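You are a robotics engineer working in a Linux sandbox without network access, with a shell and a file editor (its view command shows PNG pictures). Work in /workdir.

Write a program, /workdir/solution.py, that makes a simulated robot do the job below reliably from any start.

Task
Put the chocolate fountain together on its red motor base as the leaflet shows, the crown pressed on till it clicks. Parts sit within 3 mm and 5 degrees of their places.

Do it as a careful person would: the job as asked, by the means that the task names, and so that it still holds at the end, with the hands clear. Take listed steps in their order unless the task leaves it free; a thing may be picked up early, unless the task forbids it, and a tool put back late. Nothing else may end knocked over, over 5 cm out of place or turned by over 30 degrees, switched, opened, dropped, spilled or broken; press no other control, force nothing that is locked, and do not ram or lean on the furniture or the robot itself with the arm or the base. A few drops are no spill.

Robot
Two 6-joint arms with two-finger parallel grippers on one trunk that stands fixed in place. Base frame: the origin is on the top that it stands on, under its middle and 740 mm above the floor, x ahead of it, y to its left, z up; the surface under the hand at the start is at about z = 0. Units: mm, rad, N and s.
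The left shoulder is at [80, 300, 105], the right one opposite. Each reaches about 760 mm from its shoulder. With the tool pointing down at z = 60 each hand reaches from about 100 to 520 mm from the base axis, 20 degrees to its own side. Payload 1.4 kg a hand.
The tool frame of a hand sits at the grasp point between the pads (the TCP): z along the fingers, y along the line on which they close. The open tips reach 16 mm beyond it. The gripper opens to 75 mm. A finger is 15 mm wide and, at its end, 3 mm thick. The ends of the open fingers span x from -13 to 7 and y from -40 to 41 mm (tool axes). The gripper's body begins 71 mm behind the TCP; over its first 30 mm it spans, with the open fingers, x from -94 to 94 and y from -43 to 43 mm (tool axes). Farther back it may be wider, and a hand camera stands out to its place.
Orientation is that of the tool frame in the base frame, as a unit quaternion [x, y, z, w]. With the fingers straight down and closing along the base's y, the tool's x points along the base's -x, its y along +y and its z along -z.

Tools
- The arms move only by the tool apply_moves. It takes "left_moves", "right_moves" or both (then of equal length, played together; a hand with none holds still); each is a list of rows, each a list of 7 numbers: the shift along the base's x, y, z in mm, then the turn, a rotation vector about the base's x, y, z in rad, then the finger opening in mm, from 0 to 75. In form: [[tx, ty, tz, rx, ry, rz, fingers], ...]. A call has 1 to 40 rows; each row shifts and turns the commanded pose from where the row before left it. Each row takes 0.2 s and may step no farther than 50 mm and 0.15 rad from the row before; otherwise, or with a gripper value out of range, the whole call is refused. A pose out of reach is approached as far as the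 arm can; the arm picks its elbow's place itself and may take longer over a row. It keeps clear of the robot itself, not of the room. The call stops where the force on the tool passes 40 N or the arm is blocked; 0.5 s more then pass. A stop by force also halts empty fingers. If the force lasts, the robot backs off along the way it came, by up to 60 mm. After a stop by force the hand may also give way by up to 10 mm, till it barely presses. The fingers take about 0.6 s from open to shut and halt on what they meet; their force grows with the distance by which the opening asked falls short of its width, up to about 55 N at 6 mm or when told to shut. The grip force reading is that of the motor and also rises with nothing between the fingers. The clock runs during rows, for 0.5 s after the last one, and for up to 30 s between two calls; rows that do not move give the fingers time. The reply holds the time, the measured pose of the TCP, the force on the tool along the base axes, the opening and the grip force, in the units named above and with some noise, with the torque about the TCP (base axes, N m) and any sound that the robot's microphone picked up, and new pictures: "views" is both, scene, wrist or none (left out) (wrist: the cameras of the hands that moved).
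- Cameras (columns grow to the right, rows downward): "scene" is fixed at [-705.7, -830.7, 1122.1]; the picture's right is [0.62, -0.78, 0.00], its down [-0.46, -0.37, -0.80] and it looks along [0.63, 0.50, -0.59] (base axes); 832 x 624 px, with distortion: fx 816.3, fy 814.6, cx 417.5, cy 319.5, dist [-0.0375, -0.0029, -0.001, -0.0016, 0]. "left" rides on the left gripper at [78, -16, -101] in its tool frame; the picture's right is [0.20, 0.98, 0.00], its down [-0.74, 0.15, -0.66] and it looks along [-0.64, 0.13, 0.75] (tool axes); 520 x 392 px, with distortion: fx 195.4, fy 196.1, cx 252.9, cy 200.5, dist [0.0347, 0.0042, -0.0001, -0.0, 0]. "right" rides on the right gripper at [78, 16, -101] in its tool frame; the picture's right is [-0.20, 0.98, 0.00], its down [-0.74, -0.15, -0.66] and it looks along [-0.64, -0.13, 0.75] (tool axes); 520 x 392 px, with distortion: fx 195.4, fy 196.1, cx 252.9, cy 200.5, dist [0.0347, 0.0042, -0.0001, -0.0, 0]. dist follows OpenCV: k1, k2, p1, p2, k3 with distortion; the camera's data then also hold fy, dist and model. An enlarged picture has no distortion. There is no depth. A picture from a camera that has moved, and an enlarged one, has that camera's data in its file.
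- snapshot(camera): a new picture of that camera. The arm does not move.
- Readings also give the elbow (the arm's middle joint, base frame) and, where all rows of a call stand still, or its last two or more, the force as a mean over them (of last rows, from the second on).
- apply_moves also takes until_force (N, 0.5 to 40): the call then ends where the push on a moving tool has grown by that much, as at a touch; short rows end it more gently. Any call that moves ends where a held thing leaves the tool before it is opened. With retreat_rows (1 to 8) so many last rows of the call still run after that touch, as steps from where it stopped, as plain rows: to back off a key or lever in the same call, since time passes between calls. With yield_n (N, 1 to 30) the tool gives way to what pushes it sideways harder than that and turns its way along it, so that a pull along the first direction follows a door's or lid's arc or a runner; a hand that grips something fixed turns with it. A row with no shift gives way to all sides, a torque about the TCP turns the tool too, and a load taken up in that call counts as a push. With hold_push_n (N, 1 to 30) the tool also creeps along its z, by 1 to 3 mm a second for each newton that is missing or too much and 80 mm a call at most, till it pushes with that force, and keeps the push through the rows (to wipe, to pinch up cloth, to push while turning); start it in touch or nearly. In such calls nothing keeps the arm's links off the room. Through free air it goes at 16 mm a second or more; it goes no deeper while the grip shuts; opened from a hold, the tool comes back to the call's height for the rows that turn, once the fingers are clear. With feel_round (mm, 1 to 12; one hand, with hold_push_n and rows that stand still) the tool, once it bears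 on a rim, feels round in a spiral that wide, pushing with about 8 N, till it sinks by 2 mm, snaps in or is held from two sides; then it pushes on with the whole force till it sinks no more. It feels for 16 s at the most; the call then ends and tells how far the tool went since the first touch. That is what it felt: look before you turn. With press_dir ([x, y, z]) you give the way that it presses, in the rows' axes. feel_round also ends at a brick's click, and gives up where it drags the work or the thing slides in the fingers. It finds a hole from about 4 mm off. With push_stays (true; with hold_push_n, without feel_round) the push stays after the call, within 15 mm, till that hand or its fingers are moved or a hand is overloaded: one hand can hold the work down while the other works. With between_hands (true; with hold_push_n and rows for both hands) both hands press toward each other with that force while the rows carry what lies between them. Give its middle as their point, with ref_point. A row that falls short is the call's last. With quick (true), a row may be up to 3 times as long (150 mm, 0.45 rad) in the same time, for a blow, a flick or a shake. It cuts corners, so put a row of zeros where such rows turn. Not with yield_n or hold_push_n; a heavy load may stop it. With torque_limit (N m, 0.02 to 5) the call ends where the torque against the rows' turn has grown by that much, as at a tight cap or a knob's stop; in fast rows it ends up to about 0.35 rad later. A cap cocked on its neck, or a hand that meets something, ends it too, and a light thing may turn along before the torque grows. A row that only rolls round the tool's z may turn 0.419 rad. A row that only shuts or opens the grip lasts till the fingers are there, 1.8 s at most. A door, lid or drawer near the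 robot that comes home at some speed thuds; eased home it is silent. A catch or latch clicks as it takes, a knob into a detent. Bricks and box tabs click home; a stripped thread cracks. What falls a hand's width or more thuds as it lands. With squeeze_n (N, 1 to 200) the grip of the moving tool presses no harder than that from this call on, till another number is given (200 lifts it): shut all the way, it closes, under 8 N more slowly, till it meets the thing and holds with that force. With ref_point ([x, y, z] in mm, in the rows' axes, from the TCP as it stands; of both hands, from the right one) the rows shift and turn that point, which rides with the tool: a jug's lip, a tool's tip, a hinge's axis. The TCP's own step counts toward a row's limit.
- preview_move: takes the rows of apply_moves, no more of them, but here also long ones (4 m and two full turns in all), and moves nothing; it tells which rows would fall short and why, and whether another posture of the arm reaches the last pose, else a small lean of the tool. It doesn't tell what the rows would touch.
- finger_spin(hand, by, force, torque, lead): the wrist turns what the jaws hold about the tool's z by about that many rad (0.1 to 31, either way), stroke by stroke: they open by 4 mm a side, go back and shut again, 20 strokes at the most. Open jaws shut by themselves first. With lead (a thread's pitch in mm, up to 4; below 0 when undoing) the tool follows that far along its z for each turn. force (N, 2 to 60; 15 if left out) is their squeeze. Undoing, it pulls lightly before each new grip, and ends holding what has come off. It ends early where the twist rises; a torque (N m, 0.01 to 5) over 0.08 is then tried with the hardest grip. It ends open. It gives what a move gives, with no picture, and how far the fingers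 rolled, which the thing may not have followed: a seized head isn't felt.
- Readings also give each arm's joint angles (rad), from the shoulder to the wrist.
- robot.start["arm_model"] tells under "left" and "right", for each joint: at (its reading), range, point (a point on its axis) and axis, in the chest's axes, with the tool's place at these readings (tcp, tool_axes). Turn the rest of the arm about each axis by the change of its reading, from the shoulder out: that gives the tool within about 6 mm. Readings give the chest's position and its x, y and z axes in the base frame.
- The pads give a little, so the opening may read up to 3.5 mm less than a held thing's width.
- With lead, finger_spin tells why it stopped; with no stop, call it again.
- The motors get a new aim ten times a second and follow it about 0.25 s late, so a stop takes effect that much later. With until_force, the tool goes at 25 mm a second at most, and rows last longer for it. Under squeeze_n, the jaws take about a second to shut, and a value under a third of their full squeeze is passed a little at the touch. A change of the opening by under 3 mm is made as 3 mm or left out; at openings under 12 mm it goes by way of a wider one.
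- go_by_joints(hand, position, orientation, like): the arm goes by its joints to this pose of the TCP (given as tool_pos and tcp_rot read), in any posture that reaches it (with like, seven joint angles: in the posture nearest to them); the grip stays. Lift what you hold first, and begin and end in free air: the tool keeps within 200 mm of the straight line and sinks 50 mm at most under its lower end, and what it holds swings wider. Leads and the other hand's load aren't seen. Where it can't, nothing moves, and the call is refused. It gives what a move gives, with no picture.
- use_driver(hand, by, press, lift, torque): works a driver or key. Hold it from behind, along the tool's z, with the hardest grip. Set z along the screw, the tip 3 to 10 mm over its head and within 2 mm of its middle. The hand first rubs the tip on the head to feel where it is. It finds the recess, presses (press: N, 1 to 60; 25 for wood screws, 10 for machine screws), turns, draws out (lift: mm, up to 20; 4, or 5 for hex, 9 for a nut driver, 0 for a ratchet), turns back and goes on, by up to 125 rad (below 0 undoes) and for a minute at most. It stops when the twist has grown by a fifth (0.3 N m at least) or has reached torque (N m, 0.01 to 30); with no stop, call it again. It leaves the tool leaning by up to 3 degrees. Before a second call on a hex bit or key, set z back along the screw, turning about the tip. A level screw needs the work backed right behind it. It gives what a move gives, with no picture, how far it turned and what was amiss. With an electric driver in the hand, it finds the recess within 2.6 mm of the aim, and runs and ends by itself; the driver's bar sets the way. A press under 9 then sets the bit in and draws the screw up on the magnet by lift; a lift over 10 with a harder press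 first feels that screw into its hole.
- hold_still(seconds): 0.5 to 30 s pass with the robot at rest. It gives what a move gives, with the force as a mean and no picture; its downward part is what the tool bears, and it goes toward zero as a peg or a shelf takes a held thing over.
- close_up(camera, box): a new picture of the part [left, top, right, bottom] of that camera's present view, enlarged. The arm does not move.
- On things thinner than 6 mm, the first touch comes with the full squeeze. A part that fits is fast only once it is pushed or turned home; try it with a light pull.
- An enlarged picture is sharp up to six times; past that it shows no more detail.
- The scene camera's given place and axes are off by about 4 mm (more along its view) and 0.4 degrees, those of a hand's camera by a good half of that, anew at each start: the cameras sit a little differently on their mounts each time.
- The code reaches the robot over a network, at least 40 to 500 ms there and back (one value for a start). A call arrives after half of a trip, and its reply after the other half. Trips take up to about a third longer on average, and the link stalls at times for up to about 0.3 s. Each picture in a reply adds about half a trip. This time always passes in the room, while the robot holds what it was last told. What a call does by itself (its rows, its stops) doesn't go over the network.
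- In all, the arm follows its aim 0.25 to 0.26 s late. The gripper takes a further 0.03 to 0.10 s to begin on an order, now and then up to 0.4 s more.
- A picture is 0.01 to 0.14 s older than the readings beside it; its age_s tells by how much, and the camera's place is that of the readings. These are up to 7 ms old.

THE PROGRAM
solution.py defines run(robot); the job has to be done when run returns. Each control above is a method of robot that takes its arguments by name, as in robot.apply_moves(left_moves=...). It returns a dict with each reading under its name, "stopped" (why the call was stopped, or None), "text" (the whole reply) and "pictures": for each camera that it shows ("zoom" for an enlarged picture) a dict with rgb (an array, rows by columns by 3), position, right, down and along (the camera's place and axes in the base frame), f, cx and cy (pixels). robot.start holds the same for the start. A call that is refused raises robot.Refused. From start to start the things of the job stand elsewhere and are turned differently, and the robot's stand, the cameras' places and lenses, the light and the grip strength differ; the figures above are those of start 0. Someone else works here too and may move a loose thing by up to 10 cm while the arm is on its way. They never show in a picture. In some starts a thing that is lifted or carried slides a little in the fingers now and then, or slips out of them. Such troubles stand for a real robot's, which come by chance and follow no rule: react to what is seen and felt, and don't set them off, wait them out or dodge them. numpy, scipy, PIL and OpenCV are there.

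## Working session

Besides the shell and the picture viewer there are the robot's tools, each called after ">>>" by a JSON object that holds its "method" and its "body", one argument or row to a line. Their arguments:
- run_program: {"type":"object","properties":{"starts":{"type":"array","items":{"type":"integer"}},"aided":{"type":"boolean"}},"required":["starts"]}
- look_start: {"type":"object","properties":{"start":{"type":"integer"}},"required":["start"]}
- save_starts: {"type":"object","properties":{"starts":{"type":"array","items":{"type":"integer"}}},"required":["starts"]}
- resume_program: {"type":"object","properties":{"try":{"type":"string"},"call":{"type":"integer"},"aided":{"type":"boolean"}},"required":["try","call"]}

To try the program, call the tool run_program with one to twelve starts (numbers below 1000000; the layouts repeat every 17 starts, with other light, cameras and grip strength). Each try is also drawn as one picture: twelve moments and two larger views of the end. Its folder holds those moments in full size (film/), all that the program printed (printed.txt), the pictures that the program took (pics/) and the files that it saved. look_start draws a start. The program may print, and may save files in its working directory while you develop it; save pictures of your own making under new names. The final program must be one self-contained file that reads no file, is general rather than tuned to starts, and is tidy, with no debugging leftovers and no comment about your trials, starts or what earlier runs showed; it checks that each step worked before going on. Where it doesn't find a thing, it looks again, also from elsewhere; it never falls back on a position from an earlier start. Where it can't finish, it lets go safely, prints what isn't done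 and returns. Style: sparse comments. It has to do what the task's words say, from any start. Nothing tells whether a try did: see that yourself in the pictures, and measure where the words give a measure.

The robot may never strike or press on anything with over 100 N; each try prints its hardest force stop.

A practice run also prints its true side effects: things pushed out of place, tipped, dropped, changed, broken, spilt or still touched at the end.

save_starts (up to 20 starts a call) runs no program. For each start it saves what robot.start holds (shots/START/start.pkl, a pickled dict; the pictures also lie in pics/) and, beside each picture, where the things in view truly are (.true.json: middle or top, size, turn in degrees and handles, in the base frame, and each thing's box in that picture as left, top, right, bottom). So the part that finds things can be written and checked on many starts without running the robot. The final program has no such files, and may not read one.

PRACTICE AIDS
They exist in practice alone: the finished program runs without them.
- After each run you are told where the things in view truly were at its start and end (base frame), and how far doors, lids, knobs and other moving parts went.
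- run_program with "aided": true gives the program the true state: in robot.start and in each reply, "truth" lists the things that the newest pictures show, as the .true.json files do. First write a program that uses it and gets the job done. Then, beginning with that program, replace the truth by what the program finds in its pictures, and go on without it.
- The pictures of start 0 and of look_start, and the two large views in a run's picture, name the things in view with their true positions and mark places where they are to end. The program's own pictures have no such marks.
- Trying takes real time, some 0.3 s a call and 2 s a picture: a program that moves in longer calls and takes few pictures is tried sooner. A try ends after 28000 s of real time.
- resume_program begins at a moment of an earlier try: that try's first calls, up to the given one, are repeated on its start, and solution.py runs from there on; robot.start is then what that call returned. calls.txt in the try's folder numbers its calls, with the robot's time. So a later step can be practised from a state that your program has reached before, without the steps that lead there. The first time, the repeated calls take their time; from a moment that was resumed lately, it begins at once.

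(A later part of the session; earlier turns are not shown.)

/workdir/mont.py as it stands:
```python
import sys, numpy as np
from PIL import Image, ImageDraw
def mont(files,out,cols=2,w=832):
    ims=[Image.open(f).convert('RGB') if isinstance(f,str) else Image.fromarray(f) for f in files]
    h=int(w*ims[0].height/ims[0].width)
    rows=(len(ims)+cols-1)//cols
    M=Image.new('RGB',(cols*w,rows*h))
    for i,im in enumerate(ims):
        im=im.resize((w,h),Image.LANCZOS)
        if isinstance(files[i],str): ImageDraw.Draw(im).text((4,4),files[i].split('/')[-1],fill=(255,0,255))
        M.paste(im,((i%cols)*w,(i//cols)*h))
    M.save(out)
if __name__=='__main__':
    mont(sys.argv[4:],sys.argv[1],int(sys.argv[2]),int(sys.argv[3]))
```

```bash
cd /workdir; cat dev/lg.py; grep -n "install" runs/041_start11/log.txt; sed -n '/^install auger/,$p' runs/041_start11/log.txt | grep -v "pic[0-9]" | cut -c1-190 | head -120
```

```text
import sys,glob,re
d=sorted(glob.glob('/workdir/runs/%s*'%sys.argv[1]))[0]
for l in open(d+'/log.txt'):
    l=l.rstrip()
    if l.startswith('      pic'):
        if ('True' in l or 'None' in l) and '-p' not in sys.argv: continue
    if re.match(r' *[~^]|  File|    [a-z]|Traceback|SAVED|install|watch|let_go|put_on',l): continue
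    l=re.sub(r' F \[.*grip \S+','',l) if '-f' not in sys.argv else l
    print(re.sub(r' +',' ',l)[:170])
53:install basin call 21 t88
122:install tower call 72 t193
194:install large call 126 t301
292:install medium call 192 t429
378:install small call 254 t539
467:install auger call 333 t699
919:install crown call 750 t2024
install auger call 333 t699
take left auger 90 call 334 t703
set_down left auger call 346 t720
take right auger 90 call 364 t757
put_on right call 376 t774
  auger call385 h 161.1 err [-1.   1.5] lean 0.2 -> 154.0 F [-0.4  0.1  0. ] lag [ -4.6  10.1  -3.9 -10.    4.6  -7.7] grip 11.0 [230.0, 390.0] 2
  auger call388 h 155.5 err [1.2 0.3] lean 0.6 -> 154.0 F [0.7 2.5 0.5] lag [ -7.6 -20.1  -0.8  -9.4   3.4  -3.2] grip 11.0 [223.0, 383.0] 2
  auger call391 h 157.0 err [ 0.3 -0. ] lean 0.7 -> 154.0 F [-0.4  0.1 -0.4] lag [ -3.1 -16.2 -17.9  15.8   2.1  -2.4] grip 11.0 [225.0, 385.0] 2
  auger call392 h 155.4 err [3.  0.2] lean 1.5 -> -154.0 F [-0.2  3.   1.3] lag [ -2.4 -14.    7.   -0.    1.5  -4.4] grip 11.0 [223.0, 383.0] 2
  auger call395 h 156.0 err [-2.7  0.5] lean 0.4 -> 154.0 F [-0.4 -0.6 -0.2] lag [ -0.5  14.7 -23.7  15.3   1.1  -0.8] grip 11.0 [226.0, 387.0] 2
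  auger call398 h 156.5 err [-2.4  0.7] lean 0.3 -> 154.0 F [ 0.  -2.3 -1.4] lag [ -1.7  15.5 -22.5   0.6   2.8  -2.5] grip 11.0 [226.0, 387.0] 2
  auger call399 h 154.4 err [-0.1  0. ] lean 1.2 -> -154.0 F [0.3 2.  1.3] lag [ -2.2 -13.8   5.9  -4.2   6.8  -5. ] grip 11.0 [223.0, 384.0] 2
  auger call402 h 154.4 err [-0.8  0.8] lean 0.2 -> 154.0 F [ 0.2 -1.8 -1.9] lag [  1.   15.  -26.8  14.9  -2.5  -1. ] grip 11.0 [224.0, 385.0] 2
  auger call403 h 153.2 err [2.8 0.8] lean 1.1 -> -154.0 F [1.2 1.7 0.5] lag [ -2.6 -16.4   1.8   0.6   4.5  -4.4] grip 11.0 [223.0, 383.0] 2
  auger call406 h 158.8 err [-0.5  1.1] lean 0.4 -> 154.0 F [-0.5 -1.6 -0.7] lag [ -1.9  12.4 -18.7  13.7   2.2  -1.3] grip 11.0 [228.0, 388.0] 2
  auger call407 h 154.0 err [1.2 0.4] lean 0.9 -> -154.0 F [0.6 0.5 1.5] lag [ -1.9 -14.4  10.4 -12.5   4.7  -6.1] grip 11.0 [223.0, 383.0] 2
  auger call410 h 157.5 err [ 1.8 -0.1] lean 0.7 -> 154.0 F [-0.9 -2.7 -1.2] lag [ -1.3  11.3 -20.2  13.5   0.5   0.1] grip 11.0 [226.0, 387.0] 2
  auger call413 h 157.9 err [ 0.2 -1.3] lean 0.4 -> 154.0 F [ 0.3  0.1 -0.5] lag [ -4.1   0.2 -17.    8.3   0.7  -2.8] grip 11.0 [227.0, 387.0] 2
  auger call414 h 154.0 err [ 3.5 -1.2] lean 1.3 -> -154.0 F [0.2 1.7 1.2] lag [ -2.1 -14.6   4.6   0.7   2.5  -5. ] grip 11.0 [222.0, 383.0] 2
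  auger call417 h 154.4 err [-1.  -1.5] lean 0.3 -> 154.0 F [-0.5 -2.7 -1.9] lag [ -0.8  13.6 -28.3  17.4   0.3  -0.4] grip 11.0 [224.0, 384.0] 2
  auger call420 h 156.6 err [-1.4 -0.8] lean 0.3 -> 154.0 F [-0.4 -1.  -1.7] lag [  2.6   1.1 -23.1  10.2  -0.8  -2.8] grip 11.0 [225.0, 386.0] 2
  auger call421 h 154.2 err [ 1.3 -1.5] lean 1.1 -> -154.0 F [0.6 2.7 1.5] lag [ -2.2 -14.9   8.6  -6.8   5.9  -4.9] grip 11.0 [222.0, 383.0] 2
  auger call424 h 157.2 err [-1.2 -1. ] lean 0.2 -> 154.0 F [ 0.4 -0.6 -0.2] lag [  0.3  16.4 -21.4   9.3  -0.6  -0.7] grip 11.0 [227.0, 388.0] 2
  auger call427 h 156.1 err [ 1.1 -0.9] lean 0.6 -> 154.0 F [ 0.  -0.3 -0.5] lag [  4.8   9.2 -17.2  -1.5   1.8  -3.2] grip 11.0 [225.0, 386.0] 2
  auger call430 h 156.0 err [0.3 5.1] lean 0.3 -> 154.0 F [-0.2  0.   0. ] lag [  3.6 -16.5 -19.6  11.6   2.2  -3.4] grip 11.0 [224.0, 385.0] 2
  auger call431 h 154.3 err [3.3 3.8] lean 1.2 -> -154.0 F [0.6 1.4 1. ] lag [ -0.5 -15.4   7.1  -3.8   4.4  -6.2] grip 11.0 [223.0, 384.0] 2
  auger call434 h 152.6 err [0.1 4.7] lean 0.2 -> 154.0 F [ 0.  -1.6 -1.9] lag [  0.6  -3.  -31.2  25.5  -1.6  -1.9] grip 11.0 [223.0, 383.0] 2
  auger call437 h 155.6 err [-2.2 -2.4] lean 0.3 -> 154.0 F [-0.4 -0.4 -1.7] lag [ -5.3  -1.8 -25.9  14.6   2.   -3.8] grip 11.0 [226.0, 386.0] 2
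  auger call440 h 158.4 err [-0.2 -3.7] lean 0.5 -> 154.0 F [0.4 0.4 1.1] lag [-6.1 -1.3 -8.7 -0.2  3.  -4.7] grip 11.0 [228.0, 389.0] 2
  auger call441 h 149.3 err [-0.3 -3.2] lean 0.3 -> -154.0 F [-0.2  1.1  0.3] lag [ -3.9 -16.2   1.4 -14.5   4.3  -7.5] grip 11.0 [218.0, 379.0] 2
  auger call444 h 142.0 err [-0.4 -3.7] lean 0.3 -> -154.0 F [0.  1.  0.9] lag [ -1.9 -14.1  -7.4  -5.5   4.   -6.6] grip 11.0 [211.0, 371.0] 2
  auger call449 h 119.8 err [ 1.3 -3.7] lean 0.4 -> 1.0 F [0.1 0.7 0. ] lag [ -1.5 -18.6   3.2 -11.4   3.5  -5. ] grip 11.0 [189.0, 349.0] 2
  auger call453 h 95.3 err [ 2.2 -2.3] lean 0.5 -> 1.0 F [ 0.6 -0.6  0.9] lag [ 1.1 10.6 -3.5  0.9 -0.4 -1.9] grip 11.0 [163.0, 324.0] 2
  auger call457 h 66.2 err [-0.1 -2.5] lean 0.4 -> 1.0 F [ 0.5 -0.5 -0.6] lag [ 0.6 12.6  0.9 -9.8  2.3 -4.7] grip 11.0 [134.0, 295.0] 2
SAVED pin call 458
  auger call462 h 31.5 err [ 0.2 -3.5] lean 0.9 -> 0.0 F [ 1.  -1.5  1.2] lag [  1.1  17.7  10.9 -14.2   4.9  -7.1] grip 11.0 [101.0, 262.0] 2
  auger call464 h 31.3 err [ 0.2 -3.6] lean 1.0 -> 1.0 F [ 1.3 -1.6  1.4] lag [ 2.3 18.4  6.4 -7.6  6.9 -5.9] grip 11.0 [101.0, 262.0] 2
  auger call466 h 31.5 err [ 0.1 -1.7] lean 1.2 -> 2.0 F [-0.4  0.3  2.1] lag [-0.4 18.1  4.8 -3.1  5.4 -3.9] grip 11.0 [101.0, 262.0] 2
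  auger call468 h 31.3 err [ 1.6 -2.4] lean 1.2 -> 3.0 F [ 0.3 -0.2  1.5] lag [ 0.8 14.7  7.9 -2.7  6.5 -5.7] grip 11.0 [101.0, 262.0] 2
  auger call470 h 31.5 err [ 1.9 -0.5] lean 1.1 -> 4.0 F [ 0.3 -2.   1.8] lag [-0.7 16.2 10.2 -9.3  5.7 -4.3] grip 11.0 [101.0, 262.0] 2
  auger call472 h 31.6 err [ 1.8 -2.5] lean 1.1 -> 5.0 F [ 1.1 -1.3  0.3] lag [-3.  15.4 10.2 -7.5  7.1 -5.3] grip 11.0 [101.0, 262.0] 2
  auger call476 h 31.5 err [ 1.2 -1.3] lean 1.2 -> 6.0 F [ 0.9 -0.6  1.3] lag [ 0.6 17.7  7.1 -6.7  5.1 -6.6] grip 11.0 [101.0, 262.0] 2
  auger call478 h 31.6 err [-0.7 -0.2] lean 1.4 -> 7.0 F [ 0.1 -1.2  1.3] lag [-2.6 16.6  5.3 -0.1  6.  -3.7] grip 10.9 [101.0, 262.0] 2
  auger call480 h 31.7 err [ 0.2 -2.1] lean 1.2 -> 8.0 F [ 0.5 -0.8  0.9] lag [-5.6 16.6  8.7 -6.6 11.7 -5.1] grip 10.9 [101.0, 262.0] 2
  auger call482 h 31.4 err [ 1.1 -1.7] lean 1.2 -> 9.0 F [0.6 0.  0.8] lag [ 0.8 18.8  5.9 -7.3  9.4 -3.2] grip 10.9 [101.0, 262.0] 2
  auger call484 h 31.4 err [-0.5 -1.9] lean 1.1 -> 10.0 F [ 0.4 -0.1  0.9] lag [-1.7 17.1  8.5 -8.8  4.6 -5.9] grip 10.9 [101.0, 262.0] 2
  auger call486 h 31.6 err [ 0.8 -2.9] lean 1.3 -> 11.0 F [-0.7 -0.1  1.1] lag [ 2.1 16.2  6.6 -2.3  4.8 -5. ] grip 10.9 [101.0, 262.0] 2
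  auger call490 h 31.5 err [ 0.2 -2.2] lean 1.1 -> 12.0 F [ 0.3 -0.6  2.3] lag [ 1.2 16.8  8.4 -7.1  4.9 -6.9] grip 10.9 [101.0, 262.0] 2
  auger call492 h 31.6 err [ 0.8 -3.6] lean 1.1 -> 13.0 F [-0.4 -0.6  1.2] lag [-0.3 17.1  8.6 -7.7 -1.6 -6.5] grip 10.9 [101.0, 262.0] 2
  auger call494 h 31.4 err [ 1.2 -2.5] lean 0.9 -> 14.0 F [0.  0.4 0.7] lag [ -0.7  18.5   9.2 -13.2   8.8  -5.4] grip 10.9 [101.0, 262.0] 2
  auger call496 h 31.3 err [ 0.1 -2.3] lean 1.0 -> 15.0 F [-0.1 -0.4  2.1] lag [ -1.   16.   10.6 -10.7   5.9  -6.2] grip 10.9 [101.0, 262.0] 2
  auger call498 h 31.4 err [ 1.6 -3.3] lean 0.9 -> 16.0 F [ 0.2 -0.2  2.1] lag [ -0.8  15.2  14.5 -16.2   5.6  -5.8] grip 10.9 [101.0, 262.0] 2
  auger call500 h 31.6 err [ 1.3 -1.8] lean 1.2 -> 17.0 F [ 0.4 -1.4  1. ] lag [ 0.2 15.5  8.3 -4.1  7.1 -5.4] grip 10.9 [101.0, 262.0] 2
  auger call504 h 31.6 err [ 1.  -4.4] lean 1.2 -> 18.0 F [ 0.3 -0.9  2.1] lag [-2.  16.5  7.7 -4.8  6.2 -4.6] grip 10.9 [101.0, 262.0] 2
  auger call506 h 31.4 err [ 1.9 -3.4] lean 1.1 -> 19.0 F [0.8 0.6 0.2] lag [ 2.  16.1  9.7 -8.9  5.8 -8. ] grip 10.9 [101.0, 261.0] 2
  auger call508 h 31.3 err [ 0.2 -2.3] lean 1.3 -> 20.0 F [ 0.5 -0.8  1.7] lag [ 1.8 15.4  6.3 -0.8  4.3 -7. ] grip 11.0 [101.0, 262.0] 2
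  auger call510 h 31.3 err [ 0.6 -3.8] lean 1.1 -> 21.0 F [-0.5 -0.4  0.8] lag [-3.1 16.3  9.  -8.2  8.3 -5.2] grip 11.0 [101.0, 262.0] 2
  auger call512 h 31.2 err [ 0.9 -1.9] lean 1.0 -> 22.0 F [ 0.3 -0.8  0.5] lag [ 1.2 17.8  7.6 -9.   3.7 -5.4] grip 11.0 [101.0, 262.0] 2
  auger call514 h 31.4 err [-1.3 -3.7] lean 1.1 -> 23.0 F [ 0.4  1.2 -0.1] lag [-1.5 17.1  8.2 -7.8  3.6 -6.5] grip 11.0 [101.0, 262.0] 2
  auger call518 h 31.6 err [ 2.3 -2.2] lean 1.4 -> 24.0 F [ 0.2 -1.   1. ] lag [ 3.  14.8  5.7  2.6  2.3 -4. ] grip 11.0 [101.0, 262.0] 2
  auger call520 h 31.8 err [ 1.6 -0.2] lean 1.4 -> 25.0 F [0.7 0.  2.2] lag [-0.6 15.2  5.5  3.   5.9 -5.3] grip 11.0 [101.0, 262.0] 1
  auger call522 h 31.6 err [ 1.8 -3.3] lean 1.2 -> 26.0 F [-0.2 -1.4  1.5] lag [-2.6 15.6  8.4 -4.4  6.9 -2.4] grip 11.0 [101.0, 262.0] 2
  auger call524 h 31.4 err [ 3.2 -2.3] lean 1.1 -> 27.0 F [-0.2 -1.4  1.1] lag [ 1.  16.2  7.6 -4.8  8.2 -5.2] grip 11.0 [101.0, 261.0] 2
  auger call526 h 31.5 err [ 1.1 -2.6] lean 1.2 -> 28.0 F [ 0.2 -0.1  0.4] lag [-0.6 17.4  5.4 -2.8  6.  -4.7] grip 11.0 [101.0, 262.0] 2
  auger call528 h 31.3 err [ 1.6 -3.3] lean 1.3 -> 29.0 F [ 0.6 -1.   1. ] lag [-2.6 15.7  4.5  1.9  6.4 -5.5] grip 11.0 [101.0, 262.0] 2
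NOTE TROUBLE the auger would not go on its pin call 528
recover  call 528 t1239
NOTE auger [0.35, 0.37, 0.37, 0.28, 0.0, 0.0, 0.0, 0.0, 0.0, -0.05, -0.05, -0.05, -0.05, -0.05, -0.05] call 533
put_on right call 533 t1257
SAVED pin call 539
  auger call543 h 27.3 err [-0.8 -2.6] lean 0.4 -> 0.0 F [-0.1  0.   0.7] lag [ -0.2  15.2   5.3 -14.5   5.4  -3.7] grip 11.0 [101.0, 262.0] 2
  auger call547 h 30.7 err [ 0.1 -1.6] lean 1.0 -> 1.0 F [ 1.3 -0.3  1.9] lag [-1.7 13.5 11.7 -9.7  7.7 -5.5] grip 11.0 [101.0, 262.0] 2
  auger call549 h 30.8 err [ 0.4 -2. ] lean 1.0 -> 2.0 F [-0.5  0.6  1.4] lag [-1.5 15.6  8.3 -7.5  7.6 -4.2] grip 11.0 [101.0, 262.0] 2
  auger call551 h 30.4 err [ 1.1 -3.1] lean 1.0 -> 3.0 F [ 0.  -0.6  1.8] lag [ 1.  16.2  5.9 -5.7  8.3 -5. ] grip 11.0 [101.0, 262.0] 1
  auger call553 h 30.5 err [ 0.8 -2.1] lean 0.6 -> 4.0 F [-0.4 -0.9  1.8] lag [  1.3  18.3  10.8 -19.3   4.8  -4.9] grip 11.0 [101.0, 261.0] 1
  auger call555 h 30.6 err [-0.4 -3. ] lean 1.2 -> 5.0 F [ 0.3 -0.1  1. ] lag [-2.  17.   3.3 -1.5  7.2 -4.5] grip 11.0 [101.0, 262.0] 2
  auger call559 h 30.6 err [-0.2 -1.5] lean 1.1 -> 6.0 F [1.5 0.2 0.9] lag [ 2.2 17.6  3.3 -2.8  3.8 -5. ] grip 11.0 [101.0, 262.0] 1
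  auger call561 h 30.7 err [-2.2 -1.8] lean 1.2 -> 7.0 F [ 0.3 -0.1  1.2] lag [-0.2 17.8  3.1 -2.3  6.2 -5.2] grip 11.0 [101.0, 262.0] 2
  auger call563 h 30.5 err [ 0.1 -1.6] lean 1.0 -> 8.0 F [-0.3 -0.9  0.6] lag [-4.2 15.7  7.1 -6.5  8.2 -5.8] grip 11.0 [101.0, 262.0] 2
  auger call565 h 30.8 err [ 0.8 -0.1] lean 1.2 -> 9.0 F [ 1.5 -0.7  0.5] lag [-1.1 15.8  5.8 -3.   6.2 -6.7] grip 11.0 [101.0, 262.0] 1
  auger call567 h 30.6 err [ 0.1 -3.2] lean 0.9 -> 10.0 F [-0.7 -0.4  1.5] lag [ -2.   18.1   7.  -11.    6.4  -0.9] grip 11.0 [101.0, 262.0] 1
  auger call569 h 30.5 err [ 1.6 -2. ] lean 1.0 -> 11.0 F [ 0.6 -1.2  1.8] lag [ 2.1 15.   7.8 -6.5  3.9 -5.5] grip 11.0 [101.0, 262.0] 1
  auger call573 h 30.5 err [ 1.4 -0.9] lean 1.2 -> 12.0 F [ 0.2 -0.9  1.3] lag [ 0.5 14.2  7.2 -3.4  3.8 -2.3] grip 11.0 [101.0, 262.0] 2
  auger call575 h 30.1 err [ 1.8 -3.4] lean 1.2 -> 13.0 F [ 0.8 -0.2  1.2] lag [-0.6 15.   4.2 -1.  -0.3 -4.4] grip 11.0 [101.0, 261.0] 2
  auger call577 h 30.5 err [ 2.8 -2.3] lean 1.2 -> 14.0 F [-0.2 -0.4  1.1] lag [ 3.3 14.7  5.4 -0.9  2.9 -3. ] grip 11.0 [101.0, 261.0] 1
  auger call579 h 30.3 err [ 0.6 -1.9] lean 1.0 -> 15.0 F [ 1.3 -1.1  0.6] lag [ 0.7 16.9  5.7 -7.   4.3 -3.7] grip 11.0 [101.0, 261.0] 1
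  auger call581 h 29.9 err [ 1.  -1.9] lean 1.0 -> 16.0 F [0.4 0.1 1.7] lag [-3.  14.4  7.2 -5.9  5.1 -5. ] grip 11.0 [101.0, 261.0] 1
  auger call583 h 30.3 err [-0.3 -1.4] lean 1.2 -> 17.0 F [0.5 0.6 1.5] lag [ 1.7 17.5  1.4 -0.3  3.5 -6. ] grip 11.0 [101.0, 262.0] 1
  auger call587 h 30.4 err [-1.1 -4.3] lean 1.1 -> 18.0 F [-0.7  0.1  1.2] lag [-2.2 18.1  1.8 -1.6  5.6 -2.5] grip 11.0 [101.0, 262.0] 1
  auger call589 h 30.3 err [ 2.1 -1.4] lean 0.9 -> 19.0 F [0.5 0.3 1.7] lag [-0.1 15.3  8.2 -8.6  5.1 -4.1] grip 11.0 [101.0, 261.0] 1
  auger call591 h 30.5 err [ 0.4 -0.8] lean 1.2 -> 20.0 F [-0.3 -0.9  0.9] lag [ 0.1 14.3  6.3 -1.8  2.9 -4.2] grip 11.0 [101.0, 262.0] 1
  auger call593 h 30.4 err [ 1.6 -2.9] lean 1.1 -> 21.0 F [-0.5 -0.8  0.7] lag [-4.9 13.7  7.7 -3.3  9.  -5.2] grip 11.0 [101.0, 262.0] 1
  auger call595 h 30.3 err [ 1.9 -0.9] lean 0.8 -> 22.0 F [-0.4 -0.3  1.8] lag [  0.3  15.9   9.1 -11.8   5.8  -4.7] grip 11.0 [101.0, 261.0] 1
  auger call597 h 31.2 err [-1.5 -3.6] lean 1.3 -> 23.0 F [-0.5 -0.3 -0.8] lag [-1.2 17.6  3.6 -0.7  3.3 -5. ] grip 11.0 [102.0, 262.0] 2
  auger call601 h 30.4 err [ 2.3 -1.4] lean 1.1 -> 24.0 F [ 0.2 -0.3  2.7] lag [ 0.7 13.4  7.7 -3.1  5.5 -5.6] grip 11.0 [101.0, 261.0] 1
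  auger call603 h 30.3 err [ 0.4 -0.8] lean 1.0 -> 25.0 F [ 0.3 -0.3  0.3] lag [ 1.7 16.7  5.5 -6.1  1.3 -5.1] grip 11.0 [101.0, 262.0] 1
  auger call605 h 29.9 err [-0.5 -3.9] lean 0.9 -> 26.0 F [ 0.3 -0.8  0.2] lag [ 0.1 14.7  8.  -8.4  2.2 -4.3] grip 11.0 [100.0, 261.0] 1
  auger call607 h 30.3 err [ 1.9 -1.4] lean 0.7 -> 27.0 F [ 0.2 -0.7  0.9] lag [  0.   14.2  15.  -19.5   9.9  -5.7] grip 11.0 [101.0, 261.0] 1
  auger call609 h 30.6 err [-1.4 -2.3] lean 1.2 -> 28.0 F [0.1 0.  0.7] lag [-0.7 16.3  3.1  0.7  4.9 -4.3] grip 11.0 [101.0, 262.0] 2
  auger call611 h 30.3 err [ 1.4 -2.5] lean 1.0 -> 29.0 F [-0.5  0.7  1.5] lag [-2.3 17.2  5.8 -7.8  8.3 -4.9] grip 11.0 [101.0, 261.0] 1
NOTE TROUBLE the auger would not go on its pin call 611
recover  call 611 t1570
NOTE auger [0.32, 0.3, 0.74, 0.2, 0.0, 0.0, 0.0, 0.0, 0.0, 0.04, -0.05, -0.05, -0.03, -0.05, -0.05] call 615
put_on right call 615 t1582
SAVED pin call 621
  auger call625 h 26.3 err [-2.7 -2.3] lean 0.8 -> 0.0 F [-0.2  1.4  0.3] lag [ -2.1 -14.6   1.8  -5.9   8.9  -8. ] grip 11.0 [101.0, 262.0] 2
  auger call629 h 30.2 err [ 0.3 -1.4] lean 0.7 -> 1.0 F [ 1.1 -1.3  1.5] lag [  1.5  17.7   8.4 -15.1   5.3  -5.1] grip 11.0 [101.0, 262.0] 1
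  auger call631 h 30.2 err [-0.5 -1.3] lean 1.1 -> 2.0 F [ 0.4 -0.6  0. ] lag [-2.7 16.1  3.3 -0.9  6.7 -6.1] grip 11.0 [101.0, 262.0] 1
  auger call633 h 30.1 err [ 0.2 -2.4] lean 1.0 -> 3.0 F [0.9 1.6 1.6] lag [-1.3 15.1  4.8 -2.2  7.5 -6. ] grip 11.0 [101.0, 261.0] 1
  auger call635 h 30.0 err [ 0.6 -1.3] lean 1.0 -> 4.0 F [0.1 0.1 1.8] lag [ 2.1 14.9  4.2 -1.3  4.  -4.3] grip 11.0 [101.0, 261.0] 1
  auger call637 h 29.8 err [ 1.1 -2.4] lean 1.0 -> 5.0 F [ 0.3 -1.2  1. ] lag [-3.5 14.3  4.8 -1.5  3.6 -4.2] grip 11.0 [101.0, 261.0] 1
  auger call641 h 30.4 err [1.7 0.1] lean 1.2 -> 6.0 F [ 0.3 -0.4  1.2] lag [-0.1 16.6  3.8 -2.   2.2 -4.9] grip 11.0 [101.0, 261.0] 1
  auger call643 h 30.1 err [-1.8 -1.8] lean 1.1 -> 7.0 F [ 0.3 -0.3  1. ] lag [ 0.6 15.7  5.5 -4.8  1.4 -5.5] grip 11.0 [101.0, 261.0] 1
  auger call645 h 30.3 err [-0.8 -1.7] lean 1.2 -> 8.0 F [-0.8  0.1  1.2] lag [-3.4 16.5  3.2 -1.1  3.6 -5.3] grip 11.0 [101.0, 262.0] 2
  auger call647 h 30.4 err [-0.2 -2. ] lean 0.9 -> 9.0 F [1.1 0.8 0.8] lag [  2.4  16.1   8.9 -10.8   5.6  -5.8] grip 11.0 [101.0, 262.0] 1
  auger call649 h 30.1 err [-0.2 -2.5] lean 1.2 -> 10.0 F [ 0.3 -0.1  0.8] lag [-0.7 14.6  4.   0.4  3.6 -4.7] grip 11.0 [101.0, 261.0] 1
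  auger call651 h 30.1 err [ 1.3 -1.9] lean 0.9 -> 11.0 F [0.8 0.  0.7] lag [  0.8  16.9   7.6 -11.4   5.   -7.8] grip 11.0 [101.0, 261.0] 1
  auger call655 h 30.1 err [ 1.4 -0.5] lean 0.9 -> 12.0 F [-0.4  0.3  0. ] lag [ 1.9 13.1 10.7 -9.2  1.1 -4.4] grip 11.0 [101.0, 261.0] 1
  auger call657 h 30.4 err [ 1.7 -2.2] lean 1.1 -> 13.0 F [ 0.9 -0.9  0.6] lag [-3.9 14.8  6.4 -3.4  5.1 -4.7] grip 11.0 [101.0, 261.0] 1
  auger call659 h 30.3 err [ 2.8 -0.7] lean 0.9 -> 14.0 F [-0.3 -0.9  2.1] lag [  1.1  13.1  12.1 -11.1   0.9  -5.7] grip 11.0 [101.0, 261.0] 1
```

```bash
cd /workdir; sed -n '/^put_on right call 376/,/call464/p' runs/041_start11/log.txt | cut -c1-150 | grep -v " None" | head -70; sed -n '/^NOTE TROUBLE the auger would not go on its pin call 693/,/^install crown/p' runs/041_start11/log.txt | cut -c1-170
```

```text
put_on right call 376 t774
      pic220 call380 scene base* True 0.75 n2718 s2 [-0.3 -0.6  0.6]
      pic220 call380 scene tower True 0.86 n180 s1 [-0.3  0.6  0.5]
      pic220 call380 scene auger True 0.79 n123 s8 [-2.5 -2.2  4.2]
      pic222 call382 scene tower True 0.84 n261 s0 [-0.3  0.1  0.9]
      pic222 call382 scene auger True 0.73 n191 s0 [-0.1 -0.1  0.3]
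      pic224 call385 scene tower True 0.74 n261 s0 [-0.4  0.1  1.3]
      pic224 call385 scene auger True 0.71 n145 s4 [-1.7  0.5 -2.7]
  auger call385 h 161.1 err [-1.   1.5] lean 0.2 -> 154.0 F [-0.4  0.1  0. ] lag [ -4.6  10.1  -3.9 -10.    4.6  -7.7] grip 11.0 [230.0, 390.0] 2
      pic225 call387 right auger True 0.72 n30 s0 [ 0.3  0.4 -0.1]
      pic226 call388 scene tower True 0.69 n281 s1 [-0.4  0.1  1.3]
      pic226 call388 scene auger True 0.72 n176 s4 [ 1.   0.4 -2.5]
  auger call388 h 155.5 err [1.2 0.3] lean 0.6 -> 154.0 F [0.7 2.5 0.5] lag [ -7.6 -20.1  -0.8  -9.4   3.4  -3.2] grip 11.0 [223.0, 383.0] 2
      pic227 call390 right auger True 0.73 n31 s0 [0.2 0.3 0. ]
      pic228 call391 scene tower True 0.70 n282 s0 [-0.4  0.1  1.3]
      pic228 call391 scene auger True 0.74 n183 s2 [ 1.4 -0.2 -1.7]
  auger call391 h 157.0 err [ 0.3 -0. ] lean 0.7 -> 154.0 F [-0.4  0.1 -0.4] lag [ -3.1 -16.2 -17.9  15.8   2.1  -2.4] grip 11.0 [225.0, 385.0] 2
  auger call392 h 155.4 err [3.  0.2] lean 1.5 -> -154.0 F [-0.2  3.   1.3] lag [ -2.4 -14.    7.   -0.    1.5  -4.4] grip 11.0 [223.0, 383.0] 2
      pic229 call394 right auger True 0.72 n31 s0 [0.1 0.3 0. ]
      pic230 call395 scene tower True 0.72 n276 s0 [-0.2  0.   0.6]
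      pic230 call395 scene auger True 0.68 n194 s3 [-1.8 -0.5  3.1]
  auger call395 h 156.0 err [-2.7  0.5] lean 0.4 -> 154.0 F [-0.4 -0.6 -0.2] lag [ -0.5  14.7 -23.7  15.3   1.1  -0.8] grip 11.0 [226.0, 387.0] 2
      pic231 call397 right auger True 0.72 n30 s0 [0.1 0.2 0. ]
      pic232 call398 scene tower True 0.74 n261 s0 [-0.1  0.   0.3]
      pic232 call398 scene auger True 0.68 n195 s0 [-0.9 -0.1  2.7]
  auger call398 h 156.5 err [-2.4  0.7] lean 0.3 -> 154.0 F [ 0.  -2.3 -1.4] lag [ -1.7  15.5 -22.5   0.6   2.8  -2.5] grip 11.0 [226.0, 387.0] 2
  auger call399 h 154.4 err [-0.1  0. ] lean 1.2 -> -154.0 F [0.3 2.  1.3] lag [ -2.2 -13.8   5.9  -4.2   6.8  -5. ] grip 11.0 [223.0, 384.0] 2
      pic233 call401 right auger True 0.72 n30 s0 [0.1 0.2 0. ]
      pic234 call402 scene tower True 0.68 n283 s0 [-0.4  0.1  1.3]
      pic234 call402 scene auger True 0.69 n176 s2 [-0.9  0.1 -1. ]
  auger call402 h 154.4 err [-0.8  0.8] lean 0.2 -> 154.0 F [ 0.2 -1.8 -1.9] lag [  1.   15.  -26.8  14.9  -2.5  -1. ] grip 11.0 [224.0, 385.0] 2
  auger call403 h 153.2 err [2.8 0.8] lean 1.1 -> -154.0 F [1.2 1.7 0.5] lag [ -2.6 -16.4   1.8   0.6   4.5  -4.4] grip 11.0 [223.0, 383.0] 2
      pic235 call405 right auger True 0.74 n30 s0 [0.1 0.2 0. ]
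      pic236 call406 scene tower True 0.75 n283 s0 [-0.3  0.1  1.2]
      pic236 call406 scene auger True 0.71 n184 s1 [ 0.7 -0.2 -0.8]
  auger call406 h 158.8 err [-0.5  1.1] lean 0.4 -> 154.0 F [-0.5 -1.6 -0.7] lag [ -1.9  12.4 -18.7  13.7   2.2  -1.3] grip 11.0 [228.0, 388.0] 2
  auger call407 h 154.0 err [1.2 0.4] lean 0.9 -> -154.0 F [0.6 0.5 1.5] lag [ -1.9 -14.4  10.4 -12.5   4.7  -6.1] grip 11.0 [223.0, 383.0] 2
      pic237 call409 right auger True 0.73 n30 s0 [0.1 0.2 0. ]
      pic238 call410 scene tower True 0.76 n278 s0 [-0.3  0.1  1.1]
      pic238 call410 scene auger True 0.75 n183 s4 [ 1.4 -0.1 -1.3]
  auger call410 h 157.5 err [ 1.8 -0.1] lean 0.7 -> 154.0 F [-0.9 -2.7 -1.2] lag [ -1.3  11.3 -20.2  13.5   0.5   0.1] grip 11.0 [226.0, 387.0] 2
      pic239 call412 right auger True 0.71 n31 s0 [0.1 0.3 0. ]
      pic240 call413 scene tower True 0.80 n262 s0 [-0.3 -0.   1.1]
      pic240 call413 scene auger True 0.72 n171 s3 [-3.3  0.8  4.1]
  auger call413 h 157.9 err [ 0.2 -1.3] lean 0.4 -> 154.0 F [ 0.3  0.1 -0.5] lag [ -4.1   0.2 -17.    8.3   0.7  -2.8] grip 11.0 [227.0, 387.0] 2
  auger call414 h 154.0 err [ 3.5 -1.2] lean 1.3 -> -154.0 F [0.2 1.7 1.2] lag [ -2.1 -14.6   4.6   0.7   2.5  -5. ] grip 11.0 [222.0, 383.0] 2
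      pic241 call416 right auger True 0.72 n30 s0 [0.1 0.1 0. ]
      pic242 call417 scene tower True 0.76 n282 s0 [-0.3  0.   1. ]
      pic242 call417 scene auger True 0.73 n188 s1 [ 0.1 -0.3  0.9]
  auger call417 h 154.4 err [-1.  -1.5] lean 0.3 -> 154.0 F [-0.5 -2.7 -1.9] lag [ -0.8  13.6 -28.3  17.4   0.3  -0.4] grip 11.0 [224.0, 384.0] 2
      pic243 call419 right auger True 0.71 n30 s0 [0.1 0.2 0. ]
      pic244 call420 scene tower True 0.78 n278 s0 [-0.2  0.   0.6]
      pic244 call420 scene auger True 0.71 n198 s1 [ 0.8 -0.1  0.9]
  auger call420 h 156.6 err [-1.4 -0.8] lean 0.3 -> 154.0 F [-0.4 -1.  -1.7] lag [  2.6   1.1 -23.1  10.2  -0.8  -2.8] grip 11.0 [225.0, 386.0] 2
  auger call421 h 154.2 err [ 1.3 -1.5] lean 1.1 -> -154.0 F [0.6 2.7 1.5] lag [ -2.2 -14.9   8.6  -6.8   5.9  -4.9] grip 11.0 [222.0, 383.0] 2
      pic245 call423 right auger True 0.72 n30 s0 [0.  0.1 0. ]
      pic246 call424 scene tower True 0.77 n280 s0 [-0.2  0.   0.6]
      pic246 call424 scene auger True 0.67 n187 s2 [-1.6 -0.   2. ]
  auger call424 h 157.2 err [-1.2 -1. ] lean 0.2 -> 154.0 F [ 0.4 -0.6 -0.2] lag [  0.3  16.4 -21.4   9.3  -0.6  -0.7] grip 11.0 [227.0, 388.0] 2
      pic247 call426 right auger True 0.72 n30 s0 [0.1 0.1 0. ]
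      pic248 call427 scene tower True 0.80 n257 s0 [-0.3  0.   1.2]
      pic248 call427 scene auger True 0.73 n215 s8 [ 2.3 -0.6  1.7]
  auger call427 h 156.1 err [ 1.1 -0.9] lean 0.6 -> 154.0 F [ 0.  -0.3 -0.5] lag [  4.8   9.2 -17.2  -1.5   1.8  -3.2] grip 11.0 [225.0, 386.0] 2
      pic250 call430 scene tower True 0.70 n232 s0 [-0.3  0.1  0.9]
      pic250 call430 scene auger True 0.72 n206 s1 [-2.2  0.3  4.9]
  auger call430 h 156.0 err [0.3 5.1] lean 0.3 -> 154.0 F [-0.2  0.   0. ] lag [  3.6 -16.5 -19.6  11.6   2.2  -3.4] grip 11.0 [224.0, 385.0] 2
  auger call431 h 154.3 err [3.3 3.8] lean 1.2 -> -154.0 F [0.6 1.4 1. ] lag [ -0.5 -15.4   7.1  -3.8   4.4  -6.2] grip 11.0 [223.0, 384.0] 2
      pic252 call434 scene tower True 0.69 n238 s0 [-0.3  0.   0.9]
      pic252 call434 scene auger True 0.70 n196 s5 [-2.6  0.2  4.8]
  auger call434 h 152.6 err [0.1 4.7] lean 0.2 -> 154.0 F [ 0.  -1.6 -1.9] lag [  0.6  -3.  -31.2  25.5  -1.6  -1.9] grip 11.0 [223.0, 383.0] 2
NOTE TROUBLE the auger would not go on its pin call 693
recover  call 693 t1885
NOTE auger [0.32, 0.31, 0.64, 0.16, 0.03, 0.0, 0.0, 0.0, 0.0, -0.04, 0.0, -0.05, -0.02, -0.05, -0.05] call 697
      pic317 call697 right auger None 0.74 n28 s4 [ 0.1 -2.7  4.3]
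      pic318 call697 scene auger True 0.73 n46 s0 [0.2 1.8 3.8]
search auger call 701 t1910
      pic319 call703 right base* True 0.67 n797 s3 [-1.8 -0.2  2. ]
      pic319 call703 right tower True 0.63 n176 s6 [-0.5 -0.7  0.2]
      pic320 call704 scene tower True 0.79 n364 s1 [-0.3  0.2  1.4]
NOTE auger [0.39, 0.57] call 706
      pic321 call706 right auger True 0.59 n66 s3 [ 0.1  5.6 -1. ]
      pic322 call706 scene auger True 0.87 n175 s3 [-0.9 -0.7  2.2]
  auger call706 h 31.9 err [-1.3  2.3] lean 0.5 -> -1.0 [101.0, 261.0] 0
take right auger 90 call 707 t1926
      pic323 call710 right auger True 0.84 n83 s3 [0.8 3.8 1. ]
      pic324 call712 right auger True 0.93 n84 s4 [3.4 1.7 0.7]
      pic325 call714 right auger True 0.98 n86 s1 [1.1 0.9 0.7]
      pic326 call716 right auger True 0.98 n88 s0 [0.5 0.2 0.6]
put_on right call 717 t1939
      pic327 call718 right base* True 0.59 n609 s1 [ 0.8 -0.2 -2.3] | 0.59 n609 s1 [ 0.8 -0.1 -2.3] | 0.59 n609 s1 [ 0.8 -0.1 -2.3]
      pic327 call718 right tower True 0.54 n85 s1 [-0.2 -0.2 -0.5]
      pic327 call718 right auger None 0.83 n18 s0 [ 0.7 -0.3  0. ]
      pic328 call719 scene tower True 0.93 n142 s0 [-0.5 -0.1 -0. ]
      pic328 call719 scene auger True 0.73 n65 s7 [-2.2 -2.9  0.5]
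      pic329 call720 right tower True 0.55 n110 s2 [-0.3 -0.5 -0.3]
      pic329 call720 right auger None 0.83 n27 s3 [ 1.6  0.5 -2. ]
      pic330 call721 scene tower True 0.92 n154 s0 [0.  0.1 0.2]
      pic330 call721 scene auger True 0.74 n69 s0 [-0.5 -0.   1.5]
      pic331 call722 right tower True 0.60 n110 s2 [-0.2 -0.4 -0.3]
      pic331 call722 right auger None 0.80 n28 s3 [ 1.8  0.5 -2.2]
      pic332 call723 scene tower True 0.92 n154 s0 [-0.   0.1  0.2]
      pic332 call723 scene auger True 0.74 n66 s0 [-0.5 -0.1  1.7]
SAVED pin call 723
      pic333 call724 right tower True 0.61 n110 s1 [-0.1 -0.2 -0.2]
      pic333 call724 right auger None 0.81 n28 s4 [ 1.9  0.6 -2.4]
      pic334 call725 scene tower True 0.92 n154 s0 [-0.   0.   0.2]
      pic334 call725 scene auger True 0.74 n64 s0 [-0.5 -0.   1.8]
  auger call727 h 34.2 err [2.  0.9] lean 1.6 -> 0.0 F [0.1 0.1 0.5] lag [-0.7 19.8  6.  12.8 -0.1  0.5] grip 10.9 [101.0, 261.0] 0
  auger call729 h 33.2 err [3.7 0.3] lean 1.5 -> 1.0 F [-0.5 -1.   2.2] lag [-1.5 17.9  6.4 12.6  1.6 -1.1] grip 10.9 [100.0, 260.0] 1
  auger call731 h 25.2 err [ 2.1 -1. ] lean 0.1 -> 2.0 F [-0.1 -1.5  0.1] lag [ 0.9 13.9  3.2 -4.7 -2.7  2. ] grip 10.9 [92.0, 252.0] 1
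      pic335 call732 right base* True 0.57 n651 s2 [-0.1  0.5  1. ] | 0.57 n651 s2 [-0.1  0.5  1. ] | 0.57 n651 s2 [-0.1  0.5  1. ]
      pic335 call732 right tower True 0.77 n82 s1 [ 0.1  0.  -0.4]
      pic335 call732 right auger None 0.00 n0 s3 [ 1.1  0.9 -2.5]
      pic336 call733 scene tower True 0.90 n146 s1 [0.1 0.1 0.6]
      pic336 call733 scene auger True 0.75 n79 s1 [-2.3 -0.4  9.5]
  auger call734 h 22.2 err [ 1.2 -0.3] lean 0.4 -> 0.0 F [0.1 0.8 0. ] lag [-1.1 -8.3  2.7 -5.   3.  -2. ] grip 10.9 [88.0, 248.0] 1
      pic337 call737 right base* True 0.69 n238 s2 [ 0.7 -0.8  1.5]
      pic337 call737 right tower True 0.69 n126 s1 [-0.2 -0.8  0.1]
      pic338 call738 scene tower True 0.70 n146 s0 [-0.1  0.   0.3]
NOTE auger [0.49, 0.21] call 740
      pic339 call740 right auger True 0.85 n116 s9 [3.3 3.4 2.2]
      pic340 call740 scene auger False 0.21 n52 s6 [ 1.3 -1.3 -8.9] | 0.74 n28 s1 [-2.6 -3.8 -0.3]
  auger call740 h 21.2 err [4.3 5.1] lean 2.5 -> -1.0 [88.0, 248.0] 0
NOTE TROUBLE the auger is not where it should be call 740
recover  call 740 t2000
search auger call 744 t2008
      pic341 call746 right base* True 0.69 n783 s2 [-1.9  1.2  1.4]
      pic341 call746 right tower True 0.68 n204 s8 [-0.3 -0.5  0.1]
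      pic342 call747 scene tower True 0.81 n362 s1 [-0.4  0.2  1.5]
NOTE auger [0.8, 0.47] call 749
      pic343 call749 right auger True 0.67 n74 s2 [ 1.6  3.7 -0.5]
      pic344 call749 scene auger True 0.85 n174 s3 [-0.5 -2.4 -0.5]
  auger call749 h 19.8 err [ 0.7 -0.7] lean 0.3 -> -1.0 [88.0, 248.0] 0
      pic343 call749 right auger True 0.59 n76 s1 [0.6 0.3 0. ]
      pic344 call749 scene auger True 0.85 n174 s1 [-0.1 -0.6  0.4]
SAVED crown call 750
install crown call 750 t2024
```

```bash
cd /workdir; grep FOUND runs/041_start11/log.txt; cat dev/show.py; python dev/show.py 041_start11 222 224 226 244 225 252; ls runs/041_start11 | head -30
```

```text
FOUND base [228. 235.] basin [157. 478.] tower [416.  93.] large [248.  47.] medium [435. -17.] small [ 560. -209.] auger [374. 496.] crown [406. 188.] call 21
import sys,glob
sys.path.insert(0,'/workdir')
from mont import mont
d=sorted(glob.glob('/workdir/runs/%s*'%sys.argv[1]))[0];ids=[int(a) for a in sys.argv[2:]]
mont(['%s/v/%03d.jpg'%(d,i) for i in ids],'/workdir/pics/a.png',min(len(ids),4 if len(ids)>6 else 3),480 if len(ids)>6 else 520)
calls.txt
film
film.png
log.txt
pics
printed.txt
solution.py
state_auger.pkl
state_basin.pkl
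state_crown.pkl
state_large.pkl
state_medium.pkl
state_pin.pkl
state_press.pkl
state_small.pkl
state_tower.pkl
v
```

View /workdir/pics/a.png

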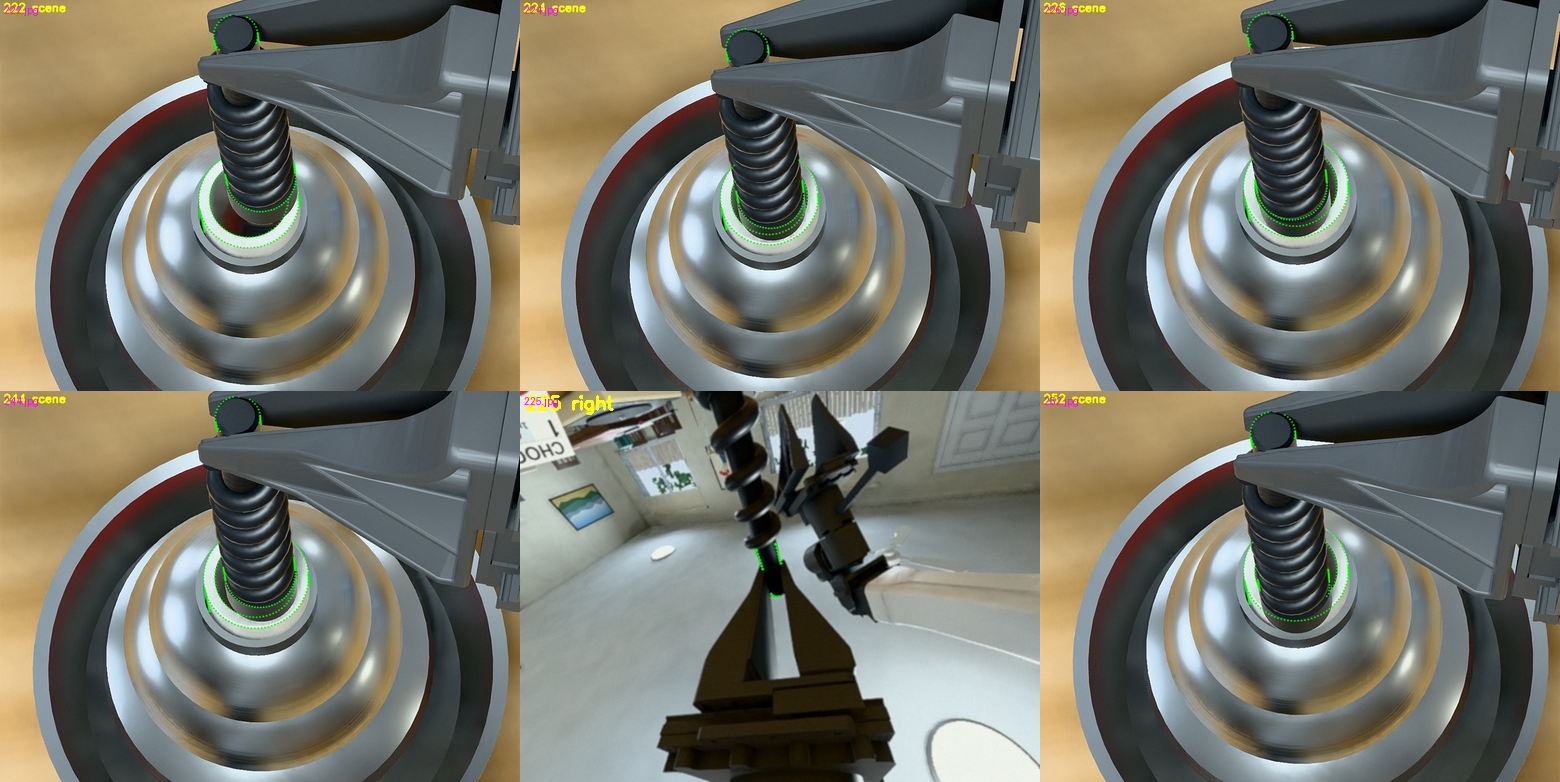

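```bash
cd /workdir; cat dev/c1.py | head -30; python - <<'E'
import cv2,numpy as np
ims=[]
for i in (222,224,226,244):
    im=cv2.imread('runs/041_start11/v/%03d.jpg'%i)
    c=im[230:430,290:510]
    c=(255*(c/255.)**0.6).astype(np.uint8)
    ims.append(cv2.resize(c,None,fx=3.4,fy=3.4,interpolation=cv2.INTER_CUBIC))
cv2.imwrite('pics/a.png',np.vstack([np.hstack(ims[:2]),np.hstack(ims[2:])]))
E
```

```text
from util import *
import glob,re
def load(d,call):
    calls=[int(l.split()[0]) for l in open(d+'/calls.txt') if 'close_up' in l or 'snapshot' in l]
    f=sorted(glob.glob(d+'/pics/*.json'),key=lambda f:int(f.split('/')[-1].split('_')[0]))[3+calls.index(call)][:-5]
    j=json.load(open(f+'.json'));j['rgb']=np.array(Image.open(f+'.png').convert('RGB'));return View(j)
def cases():
    for d in sorted(glob.glob('/workdir/runs/03[68]_start*')):
        on=0
        for l in open(d+'/log.txt'):
            if l.startswith('take') and 'crown' in l: on=3;c0=int(l.split()[5])
            m=re.match(r' +pic\d+ call(\d+) (left|right) crown True',l)
            if m and on:
                on-=1;yield d,int(m[1]),2-on
if __name__=='__main__':
  variants={'a':Shape((18.35,0,1),(20,0,1),(20,19.8,1),(17.3,19.8,1),(16.4,18.9),(16.4,12.2),(8.1,12.2,1),(8.1,9.6,1),(17.5,9.6),(17.5,.9)),
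   'b':Shape((18.35,0,1),(20,0,1),(20,19.8,1),(17.3,19.8,1),(16.4,18.9,1),(16.4,12.2),(8.1,12.2,1),(8.1,9.6,1),(17.5,9.6),(17.5,.9,1)),
   'c':Shape((18.35,0,1),(20,0,1),(20,19.8,1),(17.3,19.8,1),(16.4,18.9,1),(16.4,12.2),(8.6,12.2,1),(7.7,11.3,1),(7.7,10.5,1),(8.6,9.6,1),(17.5,9.6),(17.5,.9,1))}
  for d,call,k in cases():
    try: v=load(d,call)
    except Exception as e: print(d,call,e);continue
    m=paint_maps(v)['red'];n,lab,st,cen=cv2.connectedComponentsWithStats(np.uint8(m));i=1+st[1:,4].argmax()
    ray=unit(np.r_[(cen[i]-v.centre)/v.f,1]@v.axes);dist=40*v.f[0]/st[i,2];mid=v.eye+ray*dist
    out=[]
    for name,s in variants.items():
        SHAPES['crown']=s
        b=max((fit(v,[Body('crown',mid-10*UP)],[6,6,6,.07,.07,.01]) for _ in range(2)),key=lambda m:m.score).bodies[0]
        sc=[fit(v,[x],[2,2,2,.04,.04,.04]).score for x in (b,Body('crown',b.at(19.8),-b.axis))]
        out.append('%s %.2f %.2f %+.2f'%(name,*sc,sc[0]-sc[1]))
    print(d.split('/')[-1],call,k,'dip %.0f'%np.degrees(np.arcsin(-ray[2])),' | '.join(out))
```

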